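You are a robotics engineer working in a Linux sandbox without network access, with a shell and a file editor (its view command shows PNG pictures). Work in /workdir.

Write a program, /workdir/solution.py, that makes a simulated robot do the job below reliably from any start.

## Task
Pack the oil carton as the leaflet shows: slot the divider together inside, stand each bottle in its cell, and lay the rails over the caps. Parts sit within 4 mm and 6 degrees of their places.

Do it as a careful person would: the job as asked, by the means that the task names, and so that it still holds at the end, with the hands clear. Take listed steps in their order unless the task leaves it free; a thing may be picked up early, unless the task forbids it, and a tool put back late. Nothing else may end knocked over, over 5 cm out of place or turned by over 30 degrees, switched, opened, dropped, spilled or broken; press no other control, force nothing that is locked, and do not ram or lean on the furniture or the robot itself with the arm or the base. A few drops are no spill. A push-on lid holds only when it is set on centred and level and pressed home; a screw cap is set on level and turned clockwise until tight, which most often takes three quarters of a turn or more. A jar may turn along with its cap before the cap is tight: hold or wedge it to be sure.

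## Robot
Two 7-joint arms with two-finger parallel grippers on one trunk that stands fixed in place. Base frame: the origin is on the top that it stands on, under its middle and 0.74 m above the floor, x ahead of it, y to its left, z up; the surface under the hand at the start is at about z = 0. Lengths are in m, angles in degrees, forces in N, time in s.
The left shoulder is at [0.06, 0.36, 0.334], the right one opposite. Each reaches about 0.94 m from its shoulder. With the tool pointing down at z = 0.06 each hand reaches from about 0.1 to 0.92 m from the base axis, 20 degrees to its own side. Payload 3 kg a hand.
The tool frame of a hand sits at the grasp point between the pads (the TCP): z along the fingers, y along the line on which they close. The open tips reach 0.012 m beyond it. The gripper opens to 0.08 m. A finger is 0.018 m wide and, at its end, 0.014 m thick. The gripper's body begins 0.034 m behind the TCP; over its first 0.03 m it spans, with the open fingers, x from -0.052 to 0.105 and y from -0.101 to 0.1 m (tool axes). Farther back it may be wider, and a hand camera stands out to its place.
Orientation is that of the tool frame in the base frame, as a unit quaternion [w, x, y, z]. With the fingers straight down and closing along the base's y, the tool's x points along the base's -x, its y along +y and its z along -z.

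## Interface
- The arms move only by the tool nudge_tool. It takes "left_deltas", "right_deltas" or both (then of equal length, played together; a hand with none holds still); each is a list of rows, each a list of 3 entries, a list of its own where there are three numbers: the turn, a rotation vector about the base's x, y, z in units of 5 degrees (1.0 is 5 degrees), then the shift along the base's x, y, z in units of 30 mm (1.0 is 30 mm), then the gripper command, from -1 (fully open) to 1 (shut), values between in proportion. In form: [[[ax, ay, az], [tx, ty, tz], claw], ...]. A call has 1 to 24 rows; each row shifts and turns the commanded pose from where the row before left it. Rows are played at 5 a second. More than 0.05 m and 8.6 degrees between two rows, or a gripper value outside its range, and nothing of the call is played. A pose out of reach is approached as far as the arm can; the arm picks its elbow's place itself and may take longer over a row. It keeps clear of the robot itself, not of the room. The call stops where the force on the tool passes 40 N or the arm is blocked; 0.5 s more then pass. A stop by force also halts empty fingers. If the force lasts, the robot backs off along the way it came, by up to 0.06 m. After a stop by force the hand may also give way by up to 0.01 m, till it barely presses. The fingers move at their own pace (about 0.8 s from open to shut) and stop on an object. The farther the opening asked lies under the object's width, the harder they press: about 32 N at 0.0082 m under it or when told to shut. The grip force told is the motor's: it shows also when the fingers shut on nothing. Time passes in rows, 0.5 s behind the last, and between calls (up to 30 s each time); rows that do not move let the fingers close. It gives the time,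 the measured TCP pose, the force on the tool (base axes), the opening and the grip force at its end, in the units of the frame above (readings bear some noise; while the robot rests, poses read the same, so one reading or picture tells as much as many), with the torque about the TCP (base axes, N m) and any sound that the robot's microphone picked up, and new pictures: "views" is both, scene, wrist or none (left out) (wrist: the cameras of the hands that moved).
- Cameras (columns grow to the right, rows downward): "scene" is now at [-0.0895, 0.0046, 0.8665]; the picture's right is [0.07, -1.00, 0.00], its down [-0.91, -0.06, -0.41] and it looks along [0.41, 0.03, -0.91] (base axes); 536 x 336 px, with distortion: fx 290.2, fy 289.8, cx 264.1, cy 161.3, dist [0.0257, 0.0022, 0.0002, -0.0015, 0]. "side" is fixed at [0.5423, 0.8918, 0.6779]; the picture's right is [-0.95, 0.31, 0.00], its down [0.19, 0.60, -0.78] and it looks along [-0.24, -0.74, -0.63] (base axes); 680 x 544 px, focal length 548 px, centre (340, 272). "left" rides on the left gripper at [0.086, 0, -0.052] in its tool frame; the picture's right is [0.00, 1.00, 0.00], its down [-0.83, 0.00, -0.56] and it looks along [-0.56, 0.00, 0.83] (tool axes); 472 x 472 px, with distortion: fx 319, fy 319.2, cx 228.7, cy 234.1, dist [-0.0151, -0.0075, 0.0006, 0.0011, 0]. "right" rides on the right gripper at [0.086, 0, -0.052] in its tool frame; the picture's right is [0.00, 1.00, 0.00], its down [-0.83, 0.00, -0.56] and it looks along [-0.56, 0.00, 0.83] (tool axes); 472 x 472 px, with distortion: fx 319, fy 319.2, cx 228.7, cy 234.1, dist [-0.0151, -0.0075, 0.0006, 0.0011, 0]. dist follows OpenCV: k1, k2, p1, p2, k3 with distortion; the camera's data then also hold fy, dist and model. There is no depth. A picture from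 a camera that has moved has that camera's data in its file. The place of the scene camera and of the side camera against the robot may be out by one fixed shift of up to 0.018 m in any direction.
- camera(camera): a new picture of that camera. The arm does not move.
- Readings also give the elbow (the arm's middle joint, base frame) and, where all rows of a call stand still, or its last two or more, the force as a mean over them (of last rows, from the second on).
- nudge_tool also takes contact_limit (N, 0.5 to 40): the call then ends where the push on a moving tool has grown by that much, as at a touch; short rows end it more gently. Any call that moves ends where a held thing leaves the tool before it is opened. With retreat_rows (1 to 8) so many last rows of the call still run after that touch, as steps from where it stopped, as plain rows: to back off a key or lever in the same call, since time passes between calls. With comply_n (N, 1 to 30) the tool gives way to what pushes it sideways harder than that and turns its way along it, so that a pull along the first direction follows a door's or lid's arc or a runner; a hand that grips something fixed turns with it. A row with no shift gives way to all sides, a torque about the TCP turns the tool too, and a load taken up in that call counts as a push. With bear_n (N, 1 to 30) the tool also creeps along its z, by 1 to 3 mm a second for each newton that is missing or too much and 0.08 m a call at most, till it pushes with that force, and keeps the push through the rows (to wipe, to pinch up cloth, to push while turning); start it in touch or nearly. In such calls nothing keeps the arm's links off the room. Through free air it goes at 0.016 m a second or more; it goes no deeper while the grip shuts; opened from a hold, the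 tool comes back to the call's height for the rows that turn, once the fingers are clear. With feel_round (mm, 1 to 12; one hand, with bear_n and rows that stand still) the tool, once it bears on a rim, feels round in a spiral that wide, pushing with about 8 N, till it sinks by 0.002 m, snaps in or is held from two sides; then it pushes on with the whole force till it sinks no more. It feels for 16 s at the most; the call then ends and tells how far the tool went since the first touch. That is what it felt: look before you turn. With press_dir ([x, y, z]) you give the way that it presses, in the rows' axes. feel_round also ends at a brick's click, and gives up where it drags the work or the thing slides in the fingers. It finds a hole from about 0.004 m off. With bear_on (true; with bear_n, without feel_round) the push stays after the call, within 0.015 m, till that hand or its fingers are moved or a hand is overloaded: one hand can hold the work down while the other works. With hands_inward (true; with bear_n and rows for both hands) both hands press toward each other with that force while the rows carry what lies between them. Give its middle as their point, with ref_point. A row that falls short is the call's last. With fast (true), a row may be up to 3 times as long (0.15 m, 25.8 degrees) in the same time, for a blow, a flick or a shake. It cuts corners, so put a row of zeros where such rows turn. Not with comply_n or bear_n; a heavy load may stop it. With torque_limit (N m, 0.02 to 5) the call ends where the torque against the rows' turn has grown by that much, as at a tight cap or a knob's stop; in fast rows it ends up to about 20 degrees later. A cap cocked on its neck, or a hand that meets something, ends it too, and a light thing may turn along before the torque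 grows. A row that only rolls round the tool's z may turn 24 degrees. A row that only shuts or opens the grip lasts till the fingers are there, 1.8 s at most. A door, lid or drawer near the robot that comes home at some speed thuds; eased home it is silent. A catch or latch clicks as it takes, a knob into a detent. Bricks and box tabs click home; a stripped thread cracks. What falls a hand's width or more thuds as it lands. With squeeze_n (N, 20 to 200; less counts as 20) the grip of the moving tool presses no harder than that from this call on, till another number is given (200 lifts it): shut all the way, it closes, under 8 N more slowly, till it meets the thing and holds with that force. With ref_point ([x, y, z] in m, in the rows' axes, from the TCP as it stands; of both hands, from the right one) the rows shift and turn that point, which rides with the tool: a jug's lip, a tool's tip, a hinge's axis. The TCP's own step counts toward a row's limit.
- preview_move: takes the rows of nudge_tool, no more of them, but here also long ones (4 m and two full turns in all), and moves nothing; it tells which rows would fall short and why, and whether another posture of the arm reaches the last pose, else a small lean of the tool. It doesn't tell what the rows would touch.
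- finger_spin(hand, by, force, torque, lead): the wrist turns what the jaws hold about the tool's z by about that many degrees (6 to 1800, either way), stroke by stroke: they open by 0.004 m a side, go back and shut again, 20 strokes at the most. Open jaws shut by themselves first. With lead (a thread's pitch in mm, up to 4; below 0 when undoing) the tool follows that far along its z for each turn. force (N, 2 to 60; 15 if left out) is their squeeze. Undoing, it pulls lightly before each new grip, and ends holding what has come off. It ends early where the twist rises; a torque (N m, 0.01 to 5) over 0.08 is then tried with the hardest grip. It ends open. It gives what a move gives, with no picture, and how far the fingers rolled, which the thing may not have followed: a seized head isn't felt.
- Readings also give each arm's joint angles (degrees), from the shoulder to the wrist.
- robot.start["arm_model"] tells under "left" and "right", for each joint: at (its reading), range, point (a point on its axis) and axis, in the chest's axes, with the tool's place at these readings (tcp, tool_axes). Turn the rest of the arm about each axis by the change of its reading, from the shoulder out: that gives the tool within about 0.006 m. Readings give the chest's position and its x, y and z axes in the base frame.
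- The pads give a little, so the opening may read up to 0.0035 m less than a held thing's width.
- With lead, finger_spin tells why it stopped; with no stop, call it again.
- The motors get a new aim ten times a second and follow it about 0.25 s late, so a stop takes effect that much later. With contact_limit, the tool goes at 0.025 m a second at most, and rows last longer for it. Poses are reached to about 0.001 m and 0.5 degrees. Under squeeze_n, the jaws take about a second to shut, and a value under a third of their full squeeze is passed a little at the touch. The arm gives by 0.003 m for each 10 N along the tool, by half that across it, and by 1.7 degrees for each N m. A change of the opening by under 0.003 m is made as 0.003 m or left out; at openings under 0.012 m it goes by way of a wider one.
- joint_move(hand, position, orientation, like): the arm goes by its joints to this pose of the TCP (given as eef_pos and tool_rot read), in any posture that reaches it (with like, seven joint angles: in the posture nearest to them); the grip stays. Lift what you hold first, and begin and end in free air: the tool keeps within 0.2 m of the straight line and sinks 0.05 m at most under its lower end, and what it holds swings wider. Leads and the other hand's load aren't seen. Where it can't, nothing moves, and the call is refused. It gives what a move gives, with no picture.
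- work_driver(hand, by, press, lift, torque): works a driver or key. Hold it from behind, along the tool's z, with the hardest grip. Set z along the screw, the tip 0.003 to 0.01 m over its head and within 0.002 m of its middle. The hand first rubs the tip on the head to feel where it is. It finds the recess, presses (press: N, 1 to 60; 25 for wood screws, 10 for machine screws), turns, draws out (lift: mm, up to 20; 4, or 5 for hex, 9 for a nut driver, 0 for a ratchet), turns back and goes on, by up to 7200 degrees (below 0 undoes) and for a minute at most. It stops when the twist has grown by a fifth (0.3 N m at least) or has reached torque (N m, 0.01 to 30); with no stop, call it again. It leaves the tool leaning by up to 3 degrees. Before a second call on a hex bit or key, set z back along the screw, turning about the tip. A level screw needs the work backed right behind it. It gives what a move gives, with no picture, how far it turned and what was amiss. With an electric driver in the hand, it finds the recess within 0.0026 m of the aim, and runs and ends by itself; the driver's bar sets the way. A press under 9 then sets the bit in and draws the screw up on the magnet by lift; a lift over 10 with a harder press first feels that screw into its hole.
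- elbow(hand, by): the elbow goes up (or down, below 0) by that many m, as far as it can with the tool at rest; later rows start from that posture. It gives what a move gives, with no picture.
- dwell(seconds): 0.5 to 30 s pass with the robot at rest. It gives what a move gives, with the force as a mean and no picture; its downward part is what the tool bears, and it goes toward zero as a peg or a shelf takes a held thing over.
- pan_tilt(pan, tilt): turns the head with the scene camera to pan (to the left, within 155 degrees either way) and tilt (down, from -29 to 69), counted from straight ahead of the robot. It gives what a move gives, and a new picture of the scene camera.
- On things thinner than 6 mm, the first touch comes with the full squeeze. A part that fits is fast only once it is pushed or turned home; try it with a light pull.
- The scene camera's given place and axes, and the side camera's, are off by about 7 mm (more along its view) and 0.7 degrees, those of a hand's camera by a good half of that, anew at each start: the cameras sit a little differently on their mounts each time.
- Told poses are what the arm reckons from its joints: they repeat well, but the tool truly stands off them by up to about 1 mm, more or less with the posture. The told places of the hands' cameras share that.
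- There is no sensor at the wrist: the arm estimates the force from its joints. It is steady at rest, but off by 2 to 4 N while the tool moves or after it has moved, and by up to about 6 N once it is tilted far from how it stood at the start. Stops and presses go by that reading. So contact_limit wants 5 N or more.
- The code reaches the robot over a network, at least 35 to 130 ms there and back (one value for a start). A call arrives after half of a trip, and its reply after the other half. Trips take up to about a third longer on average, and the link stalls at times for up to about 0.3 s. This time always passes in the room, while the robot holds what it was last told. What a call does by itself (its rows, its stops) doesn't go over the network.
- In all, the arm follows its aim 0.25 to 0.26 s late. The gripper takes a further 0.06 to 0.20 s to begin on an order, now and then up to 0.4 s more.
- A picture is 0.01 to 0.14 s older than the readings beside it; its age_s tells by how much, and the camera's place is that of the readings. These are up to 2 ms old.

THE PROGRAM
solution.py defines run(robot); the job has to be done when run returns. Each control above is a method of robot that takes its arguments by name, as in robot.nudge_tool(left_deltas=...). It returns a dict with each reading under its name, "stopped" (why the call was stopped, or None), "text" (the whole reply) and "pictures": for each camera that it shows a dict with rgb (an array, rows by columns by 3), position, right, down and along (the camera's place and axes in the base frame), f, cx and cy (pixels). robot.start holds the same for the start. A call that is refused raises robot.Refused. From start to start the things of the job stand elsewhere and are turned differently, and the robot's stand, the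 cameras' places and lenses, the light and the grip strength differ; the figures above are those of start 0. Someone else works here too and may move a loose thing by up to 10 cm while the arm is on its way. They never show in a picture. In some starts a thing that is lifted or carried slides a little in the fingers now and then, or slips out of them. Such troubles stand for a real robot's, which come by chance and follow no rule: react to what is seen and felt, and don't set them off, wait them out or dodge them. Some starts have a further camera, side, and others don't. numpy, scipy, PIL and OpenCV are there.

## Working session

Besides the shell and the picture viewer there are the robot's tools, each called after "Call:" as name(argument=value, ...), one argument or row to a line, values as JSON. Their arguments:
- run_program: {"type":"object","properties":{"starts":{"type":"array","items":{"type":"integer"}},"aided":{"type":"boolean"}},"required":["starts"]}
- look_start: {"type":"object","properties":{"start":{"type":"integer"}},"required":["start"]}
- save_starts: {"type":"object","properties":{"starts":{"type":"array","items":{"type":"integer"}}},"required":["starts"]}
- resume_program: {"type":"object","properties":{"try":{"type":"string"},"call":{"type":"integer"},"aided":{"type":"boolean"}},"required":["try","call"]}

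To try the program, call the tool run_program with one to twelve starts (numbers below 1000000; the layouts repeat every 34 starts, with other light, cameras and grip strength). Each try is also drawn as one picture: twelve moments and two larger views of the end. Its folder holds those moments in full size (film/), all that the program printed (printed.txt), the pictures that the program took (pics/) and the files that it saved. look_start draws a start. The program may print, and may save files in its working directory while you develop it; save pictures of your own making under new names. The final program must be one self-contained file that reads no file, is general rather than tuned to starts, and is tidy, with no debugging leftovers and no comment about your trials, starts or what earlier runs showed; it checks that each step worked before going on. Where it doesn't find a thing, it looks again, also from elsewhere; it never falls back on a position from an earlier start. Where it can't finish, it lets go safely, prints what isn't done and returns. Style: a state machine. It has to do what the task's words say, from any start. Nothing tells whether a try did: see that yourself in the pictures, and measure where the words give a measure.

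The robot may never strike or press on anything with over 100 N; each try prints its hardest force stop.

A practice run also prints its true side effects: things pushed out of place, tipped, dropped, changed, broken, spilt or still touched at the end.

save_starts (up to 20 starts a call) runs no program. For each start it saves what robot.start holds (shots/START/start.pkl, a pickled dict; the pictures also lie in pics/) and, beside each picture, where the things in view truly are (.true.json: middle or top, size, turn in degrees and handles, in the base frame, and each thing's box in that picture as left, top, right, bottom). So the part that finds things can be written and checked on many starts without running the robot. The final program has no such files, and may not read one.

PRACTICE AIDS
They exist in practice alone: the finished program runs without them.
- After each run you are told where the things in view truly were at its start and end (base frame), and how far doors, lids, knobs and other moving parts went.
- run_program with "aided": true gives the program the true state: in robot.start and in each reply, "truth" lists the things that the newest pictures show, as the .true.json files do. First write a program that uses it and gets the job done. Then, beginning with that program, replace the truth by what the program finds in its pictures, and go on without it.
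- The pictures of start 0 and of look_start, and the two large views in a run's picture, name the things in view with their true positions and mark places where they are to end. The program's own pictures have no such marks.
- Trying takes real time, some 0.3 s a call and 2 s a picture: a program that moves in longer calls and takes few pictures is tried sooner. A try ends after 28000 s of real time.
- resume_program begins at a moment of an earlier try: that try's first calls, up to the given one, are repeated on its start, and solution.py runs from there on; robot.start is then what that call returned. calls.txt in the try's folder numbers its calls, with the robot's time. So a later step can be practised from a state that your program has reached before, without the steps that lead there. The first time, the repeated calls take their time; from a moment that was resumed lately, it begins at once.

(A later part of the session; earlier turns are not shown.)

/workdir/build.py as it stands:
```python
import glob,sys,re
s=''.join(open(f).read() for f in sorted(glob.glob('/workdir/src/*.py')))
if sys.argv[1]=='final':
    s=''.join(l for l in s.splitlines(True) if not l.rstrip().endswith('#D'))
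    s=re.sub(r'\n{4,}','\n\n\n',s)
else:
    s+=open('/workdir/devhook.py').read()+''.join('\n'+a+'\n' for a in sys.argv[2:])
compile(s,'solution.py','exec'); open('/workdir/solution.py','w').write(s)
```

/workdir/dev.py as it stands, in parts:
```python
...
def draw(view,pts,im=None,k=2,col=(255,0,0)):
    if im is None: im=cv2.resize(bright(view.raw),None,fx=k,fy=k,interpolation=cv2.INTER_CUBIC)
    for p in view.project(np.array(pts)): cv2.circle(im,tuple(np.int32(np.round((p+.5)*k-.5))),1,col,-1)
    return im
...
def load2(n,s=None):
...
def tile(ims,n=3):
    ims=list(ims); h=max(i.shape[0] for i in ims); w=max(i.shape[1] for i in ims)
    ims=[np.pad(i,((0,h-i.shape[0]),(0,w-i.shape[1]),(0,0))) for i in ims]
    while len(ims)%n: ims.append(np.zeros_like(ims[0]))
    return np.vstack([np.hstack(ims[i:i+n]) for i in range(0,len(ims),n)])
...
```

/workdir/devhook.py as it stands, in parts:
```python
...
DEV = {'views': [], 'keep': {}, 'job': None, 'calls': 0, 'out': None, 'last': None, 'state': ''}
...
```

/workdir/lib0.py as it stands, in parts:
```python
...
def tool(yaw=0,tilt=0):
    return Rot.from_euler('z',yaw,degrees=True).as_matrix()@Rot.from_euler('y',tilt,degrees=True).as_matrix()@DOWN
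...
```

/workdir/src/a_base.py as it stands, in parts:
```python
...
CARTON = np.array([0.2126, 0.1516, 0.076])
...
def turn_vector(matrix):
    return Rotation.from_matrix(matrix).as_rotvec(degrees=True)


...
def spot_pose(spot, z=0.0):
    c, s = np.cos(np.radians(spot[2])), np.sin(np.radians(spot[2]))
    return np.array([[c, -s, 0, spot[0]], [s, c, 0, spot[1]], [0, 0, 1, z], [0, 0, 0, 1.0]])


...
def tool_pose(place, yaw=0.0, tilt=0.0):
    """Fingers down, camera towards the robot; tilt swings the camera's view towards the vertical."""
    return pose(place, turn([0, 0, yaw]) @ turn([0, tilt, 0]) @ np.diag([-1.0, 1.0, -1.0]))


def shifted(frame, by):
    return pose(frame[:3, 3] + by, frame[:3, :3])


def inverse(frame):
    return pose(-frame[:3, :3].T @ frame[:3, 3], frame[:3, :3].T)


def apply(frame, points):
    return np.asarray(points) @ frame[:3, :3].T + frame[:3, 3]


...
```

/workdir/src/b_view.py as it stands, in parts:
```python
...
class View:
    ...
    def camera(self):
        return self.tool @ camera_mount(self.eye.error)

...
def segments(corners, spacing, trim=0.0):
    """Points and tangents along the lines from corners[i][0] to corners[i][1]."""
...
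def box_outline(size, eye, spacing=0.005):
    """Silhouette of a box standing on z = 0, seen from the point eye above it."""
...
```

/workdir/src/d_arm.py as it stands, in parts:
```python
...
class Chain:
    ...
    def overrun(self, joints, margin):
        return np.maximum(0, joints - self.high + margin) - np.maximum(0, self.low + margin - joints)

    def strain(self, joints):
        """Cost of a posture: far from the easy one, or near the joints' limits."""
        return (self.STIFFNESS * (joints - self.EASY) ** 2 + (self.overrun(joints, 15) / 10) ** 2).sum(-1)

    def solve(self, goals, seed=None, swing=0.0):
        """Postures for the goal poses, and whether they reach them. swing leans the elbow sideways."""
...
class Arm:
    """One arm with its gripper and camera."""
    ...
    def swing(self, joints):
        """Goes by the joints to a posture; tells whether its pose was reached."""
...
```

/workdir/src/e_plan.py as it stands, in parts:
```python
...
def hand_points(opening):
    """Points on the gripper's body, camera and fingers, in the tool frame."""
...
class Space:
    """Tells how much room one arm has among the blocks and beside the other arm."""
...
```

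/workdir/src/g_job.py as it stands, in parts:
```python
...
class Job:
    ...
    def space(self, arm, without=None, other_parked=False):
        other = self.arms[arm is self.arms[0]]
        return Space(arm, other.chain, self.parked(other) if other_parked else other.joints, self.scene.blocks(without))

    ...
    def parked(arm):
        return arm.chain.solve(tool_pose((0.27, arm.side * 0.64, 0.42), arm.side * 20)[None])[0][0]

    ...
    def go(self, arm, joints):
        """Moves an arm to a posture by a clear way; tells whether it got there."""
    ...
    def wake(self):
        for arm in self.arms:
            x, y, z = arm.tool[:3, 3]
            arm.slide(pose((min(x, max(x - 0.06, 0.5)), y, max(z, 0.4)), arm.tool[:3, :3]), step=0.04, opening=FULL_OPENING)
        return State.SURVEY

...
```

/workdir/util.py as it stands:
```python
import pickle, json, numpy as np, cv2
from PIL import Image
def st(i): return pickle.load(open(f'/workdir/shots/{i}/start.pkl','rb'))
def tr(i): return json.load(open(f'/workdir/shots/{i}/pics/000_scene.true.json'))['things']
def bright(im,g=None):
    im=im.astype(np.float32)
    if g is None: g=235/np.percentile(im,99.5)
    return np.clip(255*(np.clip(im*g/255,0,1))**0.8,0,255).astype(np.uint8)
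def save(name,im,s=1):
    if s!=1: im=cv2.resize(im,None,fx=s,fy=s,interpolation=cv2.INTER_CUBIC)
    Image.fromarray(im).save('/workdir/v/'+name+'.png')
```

```bash
cd /workdir && cat > t.py <<'EOF'
from dev import *
class R: start=st(0)
arm=Arm(R,'right'); left=Arm(R,'left')
ch=arm.chain; print(ch.low,ch.high)
park=left.chain.solve(tool_pose((0.27,0.64,0.42),20)[None])[0][0]
sp=Space(arm,left.chain,park,[])
rng=np.random.default_rng(0)
for r in (0.11,0.125,0.15,0.18,0.21,0.24,0.27):
    out=[]
    for tilt in (0,10,20,30,45,60,-15,-30,-45):
        goals=np.array([tool_pose((0.06+r,-0.36,0.087),y,tilt) for y in range(0,360,15) for _ in range(25)])
        seed=rng.uniform(ch.low+10,ch.high-10,(len(goals),7)); seed[:,3]=rng.uniform(100,170,len(goals))
        s0=ch.STIFFNESS; ch.STIFFNESS=s0*0.01
        q,ok=ch.solve(goals,seed); ch.STIFFNESS=s0
        ok&=~ch.overrun(q,6).any(1)
        n0=len(set(np.flatnonzero(ok)//25))
        if ok.any():
            room=sp.room(q[ok],hand_points(0.042)); idx=np.flatnonzero(ok)[room>0]
        else: idx=[]
        best=min(idx,key=lambda i:ch.strain(q[i])) if len(idx) else None
        out.append('  t%d %d/%d %s'%(tilt,len(set(np.array(idx,int)//25)),n0,'' if best is None else '(y%d '%(best//25*15)+' '.join('%d'%x for x in q[best])+')'))
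    print(r,''.join(out))
EOF
time python t.py; grep -B3 -m1 REFUSED runs/009_start10/out.txt runs/009_start9/out.txt | cut -c1-200
```

```text
[-164.  -99. -164.    6. -164.  -33. -209.] [164.  99. 164. 174. 164. 179. 119.]
0.11   t0 0/0   t10 0/0   t20 0/3   t30 0/2   t45 0/0   t60 5/13 (y345 0 6 -8 166 7 66 0)  t-15 0/0   t-30 0/2   t-45 0/0 
0.125   t0 0/0   t10 0/0   t20 0/4   t30 0/2   t45 4/6 (y0 -115 87 75 166 -67 111 56)  t60 7/14 (y345 -10 7 2 164 6 67 1)  t-15 5/7 (y150 28 10 -47 166 -153 -23 -16)  t-30 0/2   t-45 4/5 (y195 -106 87 76 166 -69 115 -129)
0.15   t0 0/0   t10 2/9 (y45 -25 6 44 165 152 -20 -178)  t20 0/5   t30 0/1   t45 7/10 (y15 -98 66 79 163 -60 96 42)  t60 9/13 (y0 -11 10 10 159 -1 70 1)  t-15 6/9 (y135 7 10 -29 163 -152 -24 -3)  t-30 0/4   t-45 7/11 (y195 -102 86 77 162 -67 113 -129)
0.18   t0 17/23 (y270 -71 6 82 165 152 -14 -52)  t10 9/13 (y285 -16 6 -5 163 -152 -18 -153)  t20 3/5 (y90 55 11 -19 164 143 -20 -197)  t30 5/7 (y0 -115 87 80 166 -74 103 53)  t45 9/13 (y345 -10 1 5 164 7 58 2)  t60 13/15 (y330 -6 11 -7 156 16 71 2)  t-15 8/10 (y255 35 9 -9 161 152 -21 -21)  t-30 5/7 (y270 72 21 -30 159 152 -24 -20)  t-45 9/13 (y180 19 1 -19 164 0 59 -180)
0.21   t0 23/23 (y255 -52 9 62 160 151 -17 -37)  t10 19/21 (y270 2 7 -26 162 -139 -19 -152)  t20 8/8 (y270 -59 15 29 157 -152 -21 -147)  t30 11/11 (y0 72 -22 -84 167 -31 51 23)  t45 13/17 (y0 3 4 -3 159 0 61 0)  t60 14/19 (y0 -4 15 4 149 -1 75 1)  t-15 10/12 (y75 -31 6 -2 166 -127 -18 19)  t-30 13/13 (y165 -75 -23 82 167 38 54 -197)  t-45 14/17 (y180 -17 5 16 159 -1 61 -178)
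0.24   t0 24/24 (y300 -45 12 54 155 147 -19 -80)  t10 17/17 (y225 -39 5 17 161 -140 -11 -106)  t20 16/18 (y255 -45 12 11 160 -128 -21 -159)  t30 17/17 (y15 2 -1 0 164 -8 46 -4)  t45 17/19 (y15 11 7 -6 154 -7 62 -4)  t60 16/20 (y0 10 18 -9 143 2 77 -2)  t-15 20/20 (y285 16 9 12 161 126 -21 -24)  t-30 17/17 (y195 5 -1 -2 164 -8 47 -184)  t-45 18/19 (y165 -11 7 6 154 7 62 -175)
0.27   t0 23/23 (y195 34 14 -42 149 -152 -21 -47)  t10 22/23 (y195 13 4 -33 162 -125 -9 -88)  t20 23/23 (y0 0 -3 0 165 0 37 0)  t30 19/21 (y330 -3 1 -1 160 16 47 10)  t45 16/17 (y345 -4 11 0 148 8 64 3)  t60 18/21 (y15 5 21 0 138 -8 79 -3)  t-15 23/23 (y300 2 10 25 161 112 -21 -26)  t-30 19/21 (y180 16 2 -16 158 0 48 -180)  t-45 16/17 (y210 8 10 0 150 -16 63 -187)
runs/009_start10/out.txt-#322 v104 plan orange left 4.1 hold 1 [ 281.22 -290.94] [  63.   29.   11.  100.  -17.   45. -127.]
runs/009_start10/out.txt-#322 v104 route 2 [ 41.1  -2.7  14.6 140.5   2.8  52.2   8.2] [-39.27 -39.04 -10.91 141.16  -7.01  77.47 -26.24]
runs/009_start10/out.txt-#324 v104 route 2 [-38.6 -39.  -11.4 141.   -7.4  77.6 -26. ] [  62.56   28.75   11.1    99.97  -16.94   45.45 -126.77]
runs/009_start10/out.txt:#326 v104 REFUSED joint_move it found no way there; nothing moved
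--
runs/009_start9/out.txt-#191 v62 verify [0.15 1.18] 1.0
runs/009_start9/out.txt-#191 v62 -- CHOOSE
runs/009_start9/out.txt-#191 v62 plan blue left 7.3 hold 0 [ 100.02 -176.63] [ 67.   9.  19. 128.  -4.  43. -31.]
runs/009_start9/out.txt:#192 v62 REFUSED joint_move it found no way there; nothing moved
real	0m6.829s
user	0m6.897s
sys	0m0.112s
```

```bash
cd /workdir && sed -n '/^#322/,/^#331/p' runs/009_start10/out.txt | cut -c1-160; cat > t.py <<'EOF'
from dev import *
for s,a,b in ((10,321,330),(9,186,198)):
    V,D=load2(9,s)
    for l in D['log']:
        if a<=l[0]<=b: print(l[0],l[1],{k:np.round(v,2) if k!='hand' else v for k,v in l[2].items() if k in('hand','position','like')}, np.round(l[3].get('left_joint angles',0)),np.round(l[3].get('right_joint angles',0)))
EOF
python t.py | cut -c1-250
```

```text
#322 v104 carton [-0.12  0.1   0.03] [0.08 0.11 0.07] 0.91 1.0
#322 v104 verify [-0.7   0.03] 0.92
#322 v104 -- CHOOSE
#322 v104 plan orange left 4.1 hold 1 [ 281.22 -290.94] [  63.   29.   11.  100.  -17.   45. -127.]
#322 v104 route 2 [ 41.1  -2.7  14.6 140.5   2.8  52.2   8.2] [-39.27 -39.04 -10.91 141.16  -7.01  77.47 -26.24]
#324 v104 route 2 [-38.6 -39.  -11.4 141.   -7.4  77.6 -26. ] [  62.56   28.75   11.1    99.97  -16.94   45.45 -126.77]
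#326 v104 REFUSED joint_move it found no way there; nothing moved
#326 v104 -- CHOOSE
#326 v104 plan orange left 4.3 hold 1 [ 281.22 -290.94] [  63.   29.   11.  100.  -17.   45. -127.]
#327 v104 REFUSED joint_move it found no way there; nothing moved
#327 v104 -- CHOOSE
#327 v104 plan orange left 5.3 hold 1 [ 281.22 -290.94] [  63.   29.   11.  100.  -17.   45. -127.]
#328 v104 REFUSED joint_move it found no way there; nothing moved
#328 v104 -- CHOOSE
#328 v104 plan orange left 5.9 hold 4 [ 160.15 -215.49] [ 60.  13.  19. 126.   7.  33. -47.]
#330 v105 relocate [-0.52  0.08] 1.0
#332 v106 relocate [-0.02 -0.21] 1.0
#334 v106 at grasp [-0.08  1.26 -0.29]
#335 v106 grip 0.0215 None
#338 v107 -- INSERT
#339 v108 carton [-0.58  0.26  0.22] [0.09 0.11 0.09] 0.82 0.64
#340 v108 at lean [-0.06  0.5  -0.47]
#342 v108 at seat [-0.43  0.29  0.12] None
#347 v110 carton [-0.07  0.12  0.06] [0.09 0.12 0.09] 0.78 0.82
#347 v110 verify [-0.1   0.35] 0.98
#347 v110 -- CHOOSE
#347 v110 plan orange left 6.7 hold 1 [ 281.22 -290.94] [  63.   29.   11.  100.  -17.   45. -127.]
#348 v110 REFUSED joint_move it found no way there; nothing moved
#348 v110 -- CHOOSE
#348 v110 plan orange left 7.7 hold 1 [ 281.22 -290.94] [  63.   29.   11.  100.  -17.   45. -127.]
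#349 v110 REFUSED joint_move it found no way there; nothing moved
#349 v110 -- CHOOSE
#349 v110 plan orange left 8.7 hold 1 [ 281.22 -290.94] [  63.   29.   11.  100.  -17.   45. -127.]
#350 v110 REFUSED joint_move it found no way there; nothing moved
#350 v110 -- CHOOSE
#350 v110 plan orange left 9.7 hold 1 [ 281.22 -290.94] [  63.   29.   11.  100.  -17.   45. -127.]
#351 v110 REFUSED joint_move it found no way there; nothing moved
#351 v110 -- CHOOSE
#351 v110 plan orange left 10.7 hold 1 [ 281.22 -290.94] [  63.   29.   11.  100.  -17.   45. -127.]
#352 v110 REFUSED joint_move it found no way there; nothing moved
#352 v110 -- CHOOSE
#352 v110 -- FINISH
#354 v110 END cpu 27 time [430.0]
321 nudge_tool {} [-38. -39. -11. 141.  -7.  78. -26.] [ 41.  -3.  15. 140.   3.  52.   8.]
322 camera {} 0 0
323 joint_move {'hand': 'right', 'position': array([ 0.47, -0.35,  0.32]), 'like': array([  1.54, -20.86,   1.26, 140.83,  -2.33,  64.84,  -8.83])} [-38. -39. -11. 141.  -7.  78. -26.] [  2. -21.   1. 141.  -2.  65.  -9.]
324 joint_move {'hand': 'right', 'position': array([ 0.27, -0.64,  0.42]), 'like': array([-39.27, -39.04, -10.91, 141.16,  -7.01,  77.47, -26.24])} [-39. -39. -11. 141.  -7.  78. -26.] [-38. -39. -12. 141.  -8.  78. -26.]
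325 joint_move {'hand': 'left', 'position': array([0.48, 0.28, 0.37]), 'like': array([  9.76, -24.28,   4.74, 139.48, -10.05,  61.88, -75.09])} [ 10. -24.   4. 140. -10.  62. -75.] [-38. -39. -12. 141.  -8.  78. -26.]
329 joint_move {'hand': 'left', 'position': array([ 0.16, -0.22,  0.21]), 'like': array([ 60.06,  12.8 ,  19.13, 125.93,   6.91,  33.13, -47.1 ])} [ 57.  13.  22. 126.   5.  33. -46.] [-38. -39. -12. 141.  -8.  78. -26.]
330 camera {} 0 0
186 nudge_tool {} [ 32.   8.  10. 150.  -8.  32. -10.] [-38. -39. -12. 141.  -8.  77. -26.]
187 camera {} 0 0
188 nudge_tool {} [ 31.   8.  10. 150.  -8.  32. -11.] [-38. -39. -12. 141.  -8.  77. -26.]
189 nudge_tool {} [ 31.   2.  11. 150.  -5.  38. -13.] [-38. -39. -12. 141.  -8.  77. -26.]
190 nudge_tool {} [ 31.  -9.  11. 148.  -1.  50. -16.] [-38. -39. -12. 141.  -8.  77. -26.]
191 camera {} 0 0
197 joint_move {'hand': 'left', 'position': array([0.27, 0.64, 0.42]), 'like': array([-39.54, -38.98, -10.67, 141.14,  -6.85,  77.43, -26.37])} [-39. -39. -11. 141.  -7.  77. -26.] [-38. -39. -12. 141.  -8.  77. -26.]
```

```bash
cd /workdir && cat > probe.py <<'EOF'

def dev_run(robot):
    out = open('out.txt', 'w'); DEV['out'] = out
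    job = Job(robot); DEV['job'] = job; job.wake()
    L, R = job.arms
    def pv(arm, goal, n=20, full=False):
        shift, twist = goal[:3, 3] - arm.tool[:3, 3], turn_vector(goal[:3, :3] @ arm.tool[:3, :3].T)
        r = robot.preview_move(**{arm.name + '_deltas': [[(twist / n / 5).tolist(), (shift / n / 0.03).tolist(), -1]] * n})
        print(arm.name, arm.tool[:3, 3], '->', goal[:3, 3], {k: v for k, v in r.items() if k != 'text'} if full else '', r['text'][:420], file=out, flush=True)
    def jm(arm, place, yaw, tilt=0):
        q, ok = arm.chain.solve(tool_pose(place, yaw, tilt)[None]); r = arm.swing(q[0])
        print('JM', arm.name, place, yaw, tilt, q[0].round(), ok, r, 'room', job.space(arm).room(q, hand_points(0.08)), file=out, flush=True); return r
    job.scene.leaflet = np.array([0.52, 0.0])
    job.go(R, job.parked(R))
    for yaw in (0, 90, 180):
        jm(L, (0.3, 0, 0.25), yaw)
        pv(L, shifted(L.tool, (-0.3, 0, 0)), full=yaw == 0)
        jm(L, (0.3, -0.15, 0.25), yaw)
        pv(L, shifted(L.tool, (-0.3, 0, 0)))
        pv(L, shifted(L.tool, (0, -0.3, 0)))
        for place in ((0.35, -0.29, 0.21), (0.28, -0.29, 0.21), (0.22, -0.29, 0.21), (0.16, -0.18, 0.21), (0.13, -0.18, 0.21), (0.1, -0.18, 0.21), (0.07, -0.18, 0.21)):
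            jm(L, place, yaw)
    jm(L, (0.35, 0.2, 0.3), 0)
    job.go(L, job.parked(L))
    jm(R, (0.36, -0.36, 0.3), 0, 60)
    pv(R, shifted(R.tool, (-0.3, 0, 0)))
    jm(R, (0.3, -0.36, 0.2), 0, 60)
    pv(R, shifted(R.tool, (-0.2, 0, -0.0)))
    jm(R, (0.3, -0.36, 0.12), 0, 45)
    pv(R, shifted(R.tool, (-0.2, 0, -0.0)))
EOF
python build.py dev "$(cat probe.py)"
```

```text
(no output)
```

Call:
run_program(
  starts=[10],
  aided=true,
)

```text
start 10: the program ran to its end; ended at 47 s after 47 calls; force stops 0; side effects: none; picture: runs/010_start10/film.png
truly, at the start (base frame, m): oil carton middle [0.305, 0.028, 0.038], turned -90.0 degrees; short strip middle [0.38, 0.188, 0.039], turned -174.0 degrees; short strip middle [0.376, 0.223, 0.039], turned -174.0 degrees; short strip middle [0.373, 0.258, 0.039], turned -174.0 degrees; long strip middle [0.37, 0.292, 0.039], turned -174.0 degrees; long strip middle [0.366, 0.327, 0.039], turned -174.0 degrees; blue oil bottle middle [0.171, -0.133, 0.048], turned 15.0 degrees; green oil bottle middle [0.303, -0.144, 0.048], turned -23.0 degrees; green oil bottle middle [0.478, 0.062, 0.048], turned -12.0 degrees; blue oil bottle middle [0.176, -0.052, 0.048], turned -107.0 degrees; orange oil bottle middle [0.282, -0.29, 0.048], turned -72.0 degrees; orange oil bottle middle [0.16, -0.215, 0.048], turned 120.0 degrees; orange oil bottle middle [0.505, -0.239, 0.048], turned -169.0 degrees; orange oil bottle middle [0.388, -0.158, 0.048], turned 59.0 degrees; blue oil bottle middle [0.602, -0.302, 0.048], turned 160.0 degrees; green oil bottle middle [0.441, -0.03, 0.048], turned 177.0 degrees
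truly, at the end (base frame, m): oil carton middle [0.305, 0.028, 0.038], turned -90.0 degrees; short strip middle [0.38, 0.188, 0.039], turned -174.0 degrees; short strip middle [0.376, 0.223, 0.039], turned -174.0 degrees; short strip middle [0.373, 0.258, 0.039], turned -174.0 degrees; long strip middle [0.37, 0.292, 0.039], turned -174.0 degrees; long strip middle [0.366, 0.327, 0.039], turned -174.0 degrees; blue oil bottle middle [0.171, -0.133, 0.048], turned 15.0 degrees; green oil bottle middle [0.303, -0.144, 0.048], turned -23.0 degrees; green oil bottle middle [0.478, 0.062, 0.048], turned -12.0 degrees; blue oil bottle middle [0.176, -0.052, 0.048], turned -107.0 degrees; orange oil bottle middle [0.282, -0.29, 0.048], turned -72.0 degrees; orange oil bottle middle [0.16, -0.215, 0.048], turned 120.0 degrees; orange oil bottle middle [0.505, -0.239, 0.048], turned -169.0 degrees; orange oil bottle middle [0.388, -0.158, 0.048], turned 59.0 degrees; blue oil bottle middle [0.602, -0.302, 0.048], turned 160.0 degrees; green oil bottle middle [0.441, -0.03, 0.048], turned 177.0 degrees
```

```bash
cd /workdir && cat runs/010_start10/out.txt | cut -c1-700
```

```text
JM left (0.3, 0, 0.25) 0 0 [ 44. -13.  13. 146.   4.  47.  53.] [ True] True room [0.03]
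left [ 0.3  -0.    0.25] -> [-0.   -0.    0.25] {'stopped': None, 'left hand would fall short': "row 15, 16, 17, 18, 19, 20 (row 15: the arm would meet the robot's body; short by 0.006 m and 0.0 degrees; no clear posture reaches the last pose from here; it does with the tool turned by [-30.0, 0.0, 0.0] degrees about the base axes)", 'truth': [{'name': 'oil carton', 'centre': [0.305, 0.028, 0.038], 'size': [0.213, 0.152, 0.076], 'yaw': -90.0, 'tilt': 0, 'foot_top_z': [0.0, 0.076]}, {'name': 'short strip', 'centre': [0.38, 0.188, 0.039], 'size': [0.144, 0.003, 0.062], 'yaw': -174.0, 'tilt': 0, 'foot_top_z': [0.008, 0.07]}, {'name': 'short strip', 'centre': [0.376, 0.223, 0.039], 'size': [0.144
JM left (0.3, -0.15, 0.25) 0 0 [ 51.   8.  14. 121.  -3.  51.  67.] [ True] True room [0.03]
left [ 0.3  -0.15  0.25] -> [ 0.   -0.15  0.25]  left hand would fall short: row 9, 10, 11, 12, 13, 14, 15, 16, 17, 18, 19, 20 (row 9: the arm would meet the other arm; short by 0.008 m and 0.0 degrees; another posture of the arm reaches the last pose)
left [ 0.3  -0.15  0.25] -> [ 0.3  -0.45  0.25]  left hand would fall short: row 17, 18, 19, 20 (row 17: the arm is stretched; short by 0.005 m and 0.0 degrees; no clear posture reaches the last pose from here)
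JM left (0.35, -0.29, 0.21) 0 0 [58. 36. 10. 85. -7. 60. 70.] [ True] True room [0.03]
JM left (0.28, -0.29, 0.21) 0 0 [62. 31. 11. 93. -7. 56. 75.] [ True] False room [-0.]
JM left (0.22, -0.29, 0.21) 0 0 [65. 29. 13. 98. -8. 55. 81.] [ True] False room [-0.04]
JM left (0.16, -0.18, 0.21) 0 0 [ 62.  10.  17. 126.  -4.  45.  82.] [ True] False room [-0.03]
JM left (0.13, -0.18, 0.21) 0 0 [ 65.   9.  18. 127.  -4.  44.  85.] [ True] False room [-0.04]
JM left (0.1, -0.18, 0.21) 0 0 [ 67.   9.  19. 128.  -4.  44.  89.] [ True] False room [-0.04]
JM left (0.07, -0.18, 0.21) 0 0 [ 70.   8.  20. 128.  -4.  44.  92.] [ True] False room [-0.05]
JM left (0.3, 0, 0.25) 90 0 [ 104.  -19.  -48.  146.  -19.   49. -200.] [ True] True room [0.03]
left [ 0.3  -0.    0.25] -> [0.   0.   0.25]  left hand would fall short: row 16, 17, 18, 19, 20 (row 16: the arm would meet the robot's body; short by 0.015 m and 0.0 degrees; no clear posture reaches the last pose from here)
JM left (0.3, -0.15, 0.25) 90 0 [  26.   10.   40.  121.   -9.   51. -199.] [ True] True room [0.03]
left [ 0.3  -0.15  0.25] -> [ 0.   -0.15  0.25]  left hand would fall short: row 9, 10, 11, 12, 13, 14, 15, 16, 17, 18, 19, 20 (row 9: the arm would meet the other arm; short by 0.007 m and 0.0 degrees; no clear posture reaches the last pose from here; it does with the tool turned by [0.0, 15.0, 0.0] degrees about the base axes)
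left [ 0.3  -0.15  0.25] -> [ 0.3  -0.45  0.25]  left hand would fall short: row 17, 18, 19, 20 (row 17: the arm is stretched; short by 0.005 m and 0.0 degrees; no clear posture reaches the last pose from here)
JM left (0.35, -0.29, 0.21) 90 0 [  52.   37.   18.   85.  -12.   60. -197.] [ True] True room [0.03]
JM left (0.28, -0.29, 0.21) 90 0 [  61.   32.   13.   93.   -8.   56. -194.] [ True] False room [0.]
JM left (0.22, -0.29, 0.21) 90 0 [  64.   29.   14.   98.   -8.   55. -189.] [ True] False room [-0.05]
JM left (0.16, -0.18, 0.21) 90 0 [  62.   10.   18.  126.   -4.   45. -187.] [ True] True room [-0.02]
JM left (0.13, -0.18, 0.21) 90 0 [  64.    9.   19.  127.   -4.   44. -184.] [ True] False room [-0.03]
JM left (0.1, -0.18, 0.21) 90 0 [  66.    9.   19.  128.   -4.   44. -181.] [ True] False room [-0.03]
JM left (0.07, -0.18, 0.21) 90 0 [  69.    9.   20.  128.   -4.   44. -178.] [ True] False room [-0.03]
JM left (0.3, 0, 0.25) 180 0 [  44.  -13.   12.  146.    4.   47. -127.] [ True] True room [0.03]
left [ 0.3  -0.    0.25] -> [-0.   -0.    0.25]  left hand would fall short: row 19, 20 (row 19: the arm would meet the robot's body; short by 0.013 m and 0.0 degrees; no clear posture reaches the last pose from here; it does with the tool turned by [0.0, 30.0, 0.0] degrees about the base axes)
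JM left (0.3, -0.15, 0.25) 180 0 [  51.    8.   15.  121.   -3.   51. -113.] [ True] True room [0.03]
left [ 0.3  -0.15  0.25] -> [-0.   -0.15  0.25]  left hand would fall short: row 9, 10, 11, 12, 13, 14, 15, 16, 17, 18, 19, 20 (row 9: the arm would meet the other arm; short by 0.015 m and 0.0 degrees; no clear posture reaches the last pose from here; it does with the tool turned by [-30.0, 0.0, 0.0] degrees about the base axes)
left [ 0.3  -0.15  0.25] -> [ 0.3  -0.45  0.25]  left hand would fall short: row 17, 18, 19, 20 (row 17: the arm is stretched; short by 0.005 m and 0.0 degrees; no clear posture reaches the last pose from here)
JM left (0.35, -0.29, 0.21) 180 0 [  58.   36.   10.   85.   -7.   60. -110.] [ True] True room [0.03]
JM left (0.28, -0.29, 0.21) 180 0 [  61.   32.   12.   93.   -8.   56. -104.] [ True] False room [0.02]
JM left (0.22, -0.29, 0.21) 180 0 [ 64.  29.  14.  98.  -8.  55. -99.] [ True] False room [-0.01]
JM left (0.16, -0.18, 0.21) 180 0 [ 62.  10.  18. 126.  -4.  45. -98.] [ True] False room [-0.03]
JM left (0.13, -0.18, 0.21) 180 0 [ 64.   9.  18. 127.  -4.  44. -94.] [ True] False room [-0.04]
JM left (0.1, -0.18, 0.21) 180 0 [ 67.   9.  19. 128.  -4.  44. -91.] [ True] False room [-0.04]
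JM left (0.07, -0.18, 0.21) 180 0 [ 69.   9.  20. 128.  -4.  44. -88.] [ True] False room [-0.05]
JM left (0.35, 0.2, 0.3) 0 0 [ 23. -38.   6. 159.   4.  59.  26.] [ True] True room [0.03]
JM right (0.36, -0.36, 0.3) 0 60 [ -0.  -0.  -0. 128.  -0. 112.  -0.] [ True] True room [0.03]
right [ 0.36 -0.36  0.3 ] -> [ 0.06 -0.36  0.3 ]  right hand would fall short: row 15, 16, 17, 18, 19, 20 (row 15: the arm would meet the robot's body; short by 0.013 m and 0.0 degrees; no clear posture reaches the last pose from here)
JM right (0.3, -0.36, 0.2) 0 60 [ -0.   1.  -0. 144.   0.  95.  -0.] [ True] True room [0.03]
right [ 0.3  -0.36  0.2 ] -> [ 0.1  -0.36  0.2 ]  right hand would fall short: row 17, 18, 19, 20 (row 17: joint 4 at its end (1 is at the shoulder); short by 0.006 m and 0.0 degrees; no clear posture reaches the last pose from here)
JM right (0.3, -0.36, 0.12) 0 45 [ -0.   2.  -0. 154.   0.  69.  -0.] [ True] True room [0.03]
right [ 0.3  -0.36  0.12] -> [ 0.1  -0.36  0.12]  right hand would fall short: row 12, 13, 14, 15, 16, 17, 18, 19, 20 (row 12: joint 4 at its end (1 is at the shoulder); short by 0.009 m and 0.0 degrees; no clear posture reaches the last pose from here)
```

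```bash
cd /workdir && cat > t.py <<'EOF'
from dev import *
V,D=load2(9,12)
save('a',tile([bright(V[i].raw) for i in (120,122,126,127,128,134)]))
for l in D['log']:
    if 396<=l[0]<=399 and 'left_ft_force' in l[3]: print(l[0],l[3]['left_ft_force'],l[3]['left_ft_torque'],l[3]['left_opening'])
EOF
python t.py; grep verify runs/009_start12/out.txt | tail -15 | cut -d' ' -f4- | tr '\n' ';'
```

```text
397 [-1.3, -0.1, 1.3] [-0.04, -0.21, 0.04] 0.0294
398 [0.1, 0.1, 0.5] [-0.09, 0.0, 0.0] 0.0294
[ 1.09 -1.11] 1.0;[-2.08  1.04] 0.92;[0.65 0.31] 0.98;[0.16 1.2 ] 0.92;[ 0.19 -3.23] 1.0;[-0.34  0.39] 0.96;[-0.51 -1.42] 1.0;[-0.18  0.87] 0.94;[-1.38  0.16] 0.96;[0.29 0.06] 0.96;[-1.85  0.52] 0.98;[0.36 0.24] 1.0;[1.12 0.5  0.52] 1.0;[0.55 2.16 0.07] 0.59;[ 1.41  0.5  -0.07] 1.0;
```

View /workdir/v/a.png

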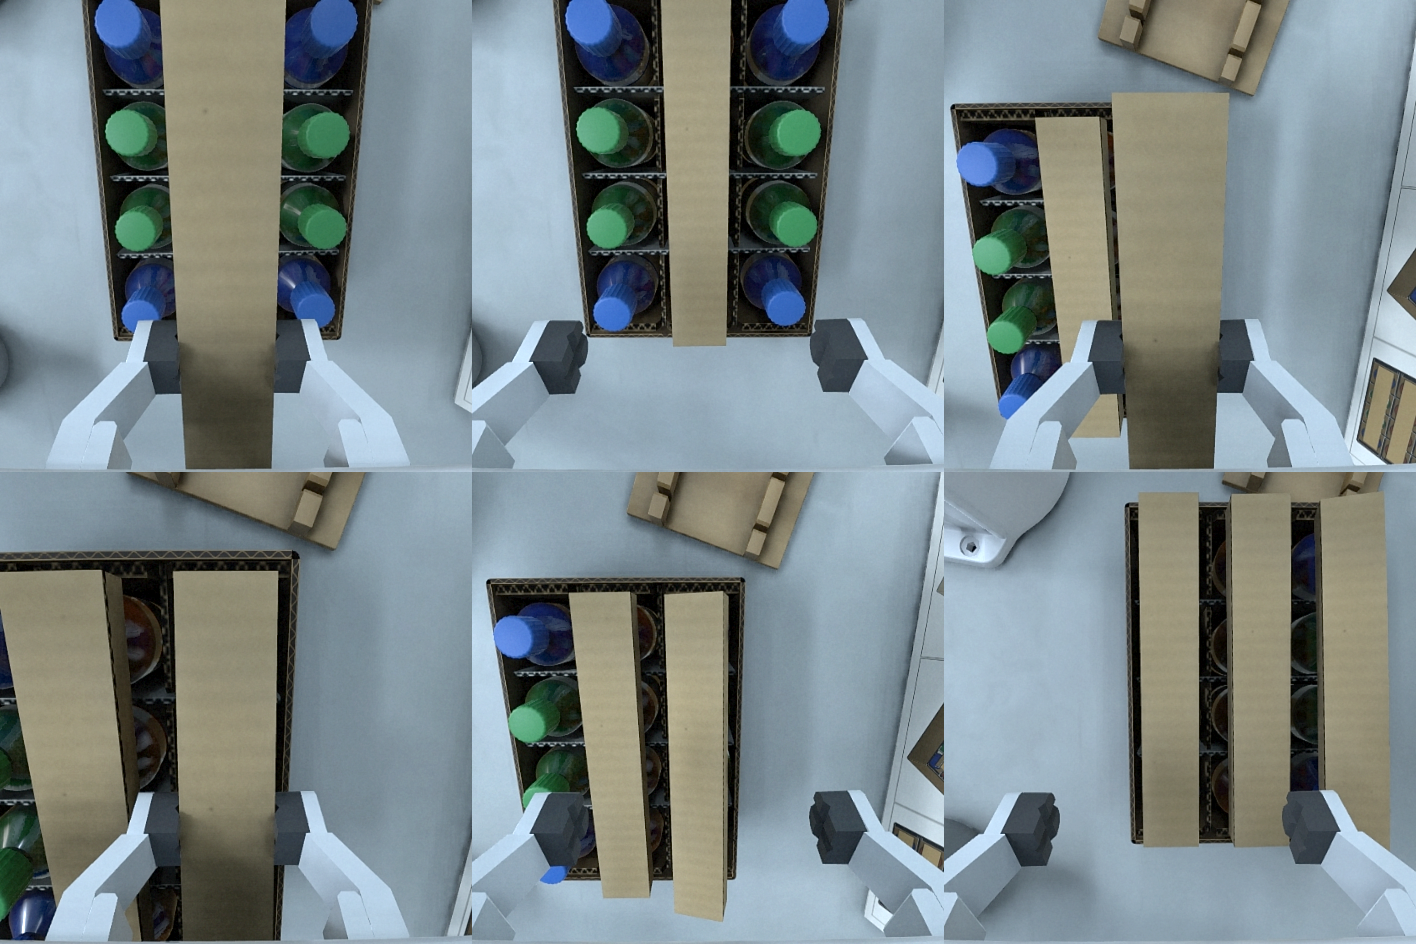

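```bash
cd /workdir && grep -v -e '--' -e relocate -e route -e lean runs/009_start12/out.txt | sed -n '/plan blue/,/plan orange/p' | cut -c1-110 | head -64
```

```text
#132 v44 plan blue left 2.7 hold 1 [427.28 229.25] [ 15. -10.   4. 149.   2.  51.   3.]
#138 v46 at grasp [ 0.29 -0.38 -0.05]
#139 v46 grip 0.0218 None
#143 v48 carton [ 0.07 -0.33  0.08] [0.13 0.14 0.1 ] 1.0 0.43
#146 v48 at seat [-0.04  0.66 -0.18] None
#151 v50 carton [ 0.04  0.11 -0.09] [0.12 0.14 0.09] 1.0 0.52
#151 v50 verify [ 1.09 -1.11] 1.0
#151 v50 plan blue right 3.7 hold 0 [ 510.91 -204.15] [ 15.  -1.   5. 141.   0.  40. -41.]
#158 v52 at grasp [-1.21 -0.98  0.4 ]
#159 v52 grip 0.0215 None
#163 v54 carton [-0.06 -0.19  0.19] [0.18 0.8  0.16] 0.92 0.72
#166 v54 at seat [0.81 0.76 0.79] None
#171 v56 carton [ 0.05  0.94 -0.01] [0.13 0.33 0.11] 0.84 1.0
#171 v56 verify [-2.08  1.04] 0.92
#171 v56 plan blue right 3.4 hold 0 [366.84 -20.  ] [ 37.  -4.  11. 144.   1.  40. -28.]
#177 v58 at grasp [ 0.16  0.21 -0.2 ]
#178 v58 grip 0.0215 None
#182 v60 carton [-0.67  0.95  0.46] [0.22 0.28 0.19] 0.78 0.43
#185 v60 at seat [-0.11 -0.19  0.32] None
#190 v62 carton [ 0.27 -0.35 -0.55] [0.14 0.16 0.14] 0.71 0.53
#190 v62 verify [0.65 0.31] 0.98
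#190 v62 plan blue left 13.6 hold 3 [284.6   17.33] [  8.   6.  47. 131.   1.  74.  11.]
#198 v64 at grasp [-0.32 -1.55  0.39]
#199 v64 grip 0.0215 None
#203 v66 carton [-0.27 -1.28 -0.06] [0.27 0.16 0.23] 0.71 0.65
#206 v66 at seat [ 0.15  0.29 -0.2 ] None
#211 v68 carton [-0.02  0.05 -0.06] [0.25 0.16 0.2 ] 0.72 0.6
#211 v68 verify [0.16 1.2 ] 0.92
#211 v68 plan green left 2.5 hold 1 [398.22  81.48] [ 29.  -3.   9. 141.   6.  51.  19.]
#217 v70 at grasp [0.65 0.04 0.62]
#218 v70 grip 0.0216 None
#222 v72 carton [ 3.68 -0.2   0.04] [0.1  0.1  0.07] 0.72 0.77
#225 v72 at seat [-0.26 -0.18 -0.27] None
#230 v74 carton [-2.89  0.13  0.02] [0.13 0.1  0.09] 0.98 0.69
#230 v74 verify [ 0.19 -3.23] 1.0
#230 v74 plan green right 3.3 hold 1 [ 418.37 -108.02] [ 26.  -3.   8. 141.   5.  52.  16.]
#237 v76 at grasp [ 0.15 -0.28 -0.18]
#238 v76 grip 0.0216 None
#242 v78 carton [-0.22  0.31  0.14] [0.38 0.12 0.16] 0.41 0.76
#245 v78 at seat [ 0.21 -0.19 -0.26] None
#250 v80 carton [ 0.4  -0.28 -0.11] [0.21 0.13 0.14] 0.59 0.94
#250 v80 verify [-0.34  0.39] 0.96
#250 v80 plan green right 3.6 hold 2 [ 242.47 -132.83] [ 39. -23.   9. 160.  11.  62.  10.]
#256 v82 at grasp [ 0.5  -0.13  0.71]
#257 v82 grip 0.0216 None
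#261 v84 carton [-1.45 -0.06  0.19] [0.1  0.14 0.08] 0.72 0.91
#264 v84 at seat [-0.67 -0.19 -0.81] None
#269 v86 carton [ 0.04 -0.09 -0.02] [0.11 0.13 0.09] 0.67 1.0
#269 v86 verify [-0.51 -1.42] 1.0
#269 v86 plan green right 6.5 hold 3 [123.82 132.93] [ 57.   4.  18. 136.  40.  48.  61.]
#275 v88 at grasp [ 0.23  0.21 -0.21]
#276 v88 grip 0.0215 None
#280 v90 carton [ 1.11  0.33 -0.29] [0.22 0.19 0.21] 0.59 0.76
#283 v90 at seat [0.45 0.14 0.85] None
#288 v92 carton [0.08 0.62 0.1 ] [0.18 0.19 0.14] 0.38 0.84
#288 v92 verify [-0.18  0.87] 0.94
#288 v92 plan orange right 2.3 hold 1 [284.56 -64.37] [ 41. -14.  12. 153.   5.  51.   4.]
```

```bash
cd /workdir && cat >> dev.py <<'EOF'
def rim(spot,n=40,inset=0,z=None):
    c=np.array([(1,1),(-1,1),(-1,-1),(1,-1)])*(CARTON[:2]/2-inset); z=CARTON[2] if z is None else z
    return apply(spot_pose(spot),segments([((*a,z),(*b,z)) for a,b in zip(c,np.roll(c,-1,0))],0.012)[0])
EOF
cat > t.py <<'EOF'
from dev import *
V,D=load2(9,12)
ims=[]
for i in (72,78,84,92):
    v=V[i]; spot=D['views'][i+1]['carton']
    p,_=box_outline(CARTON,apply(inverse(spot_pose(spot)),v.camera[:3,3]),0.012)
    ims.append(draw(v,apply(spot_pose(spot),p),k=1.5))
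save('a',tile(ims,2))
EOF
python t.py
```

```text
(no output)
```

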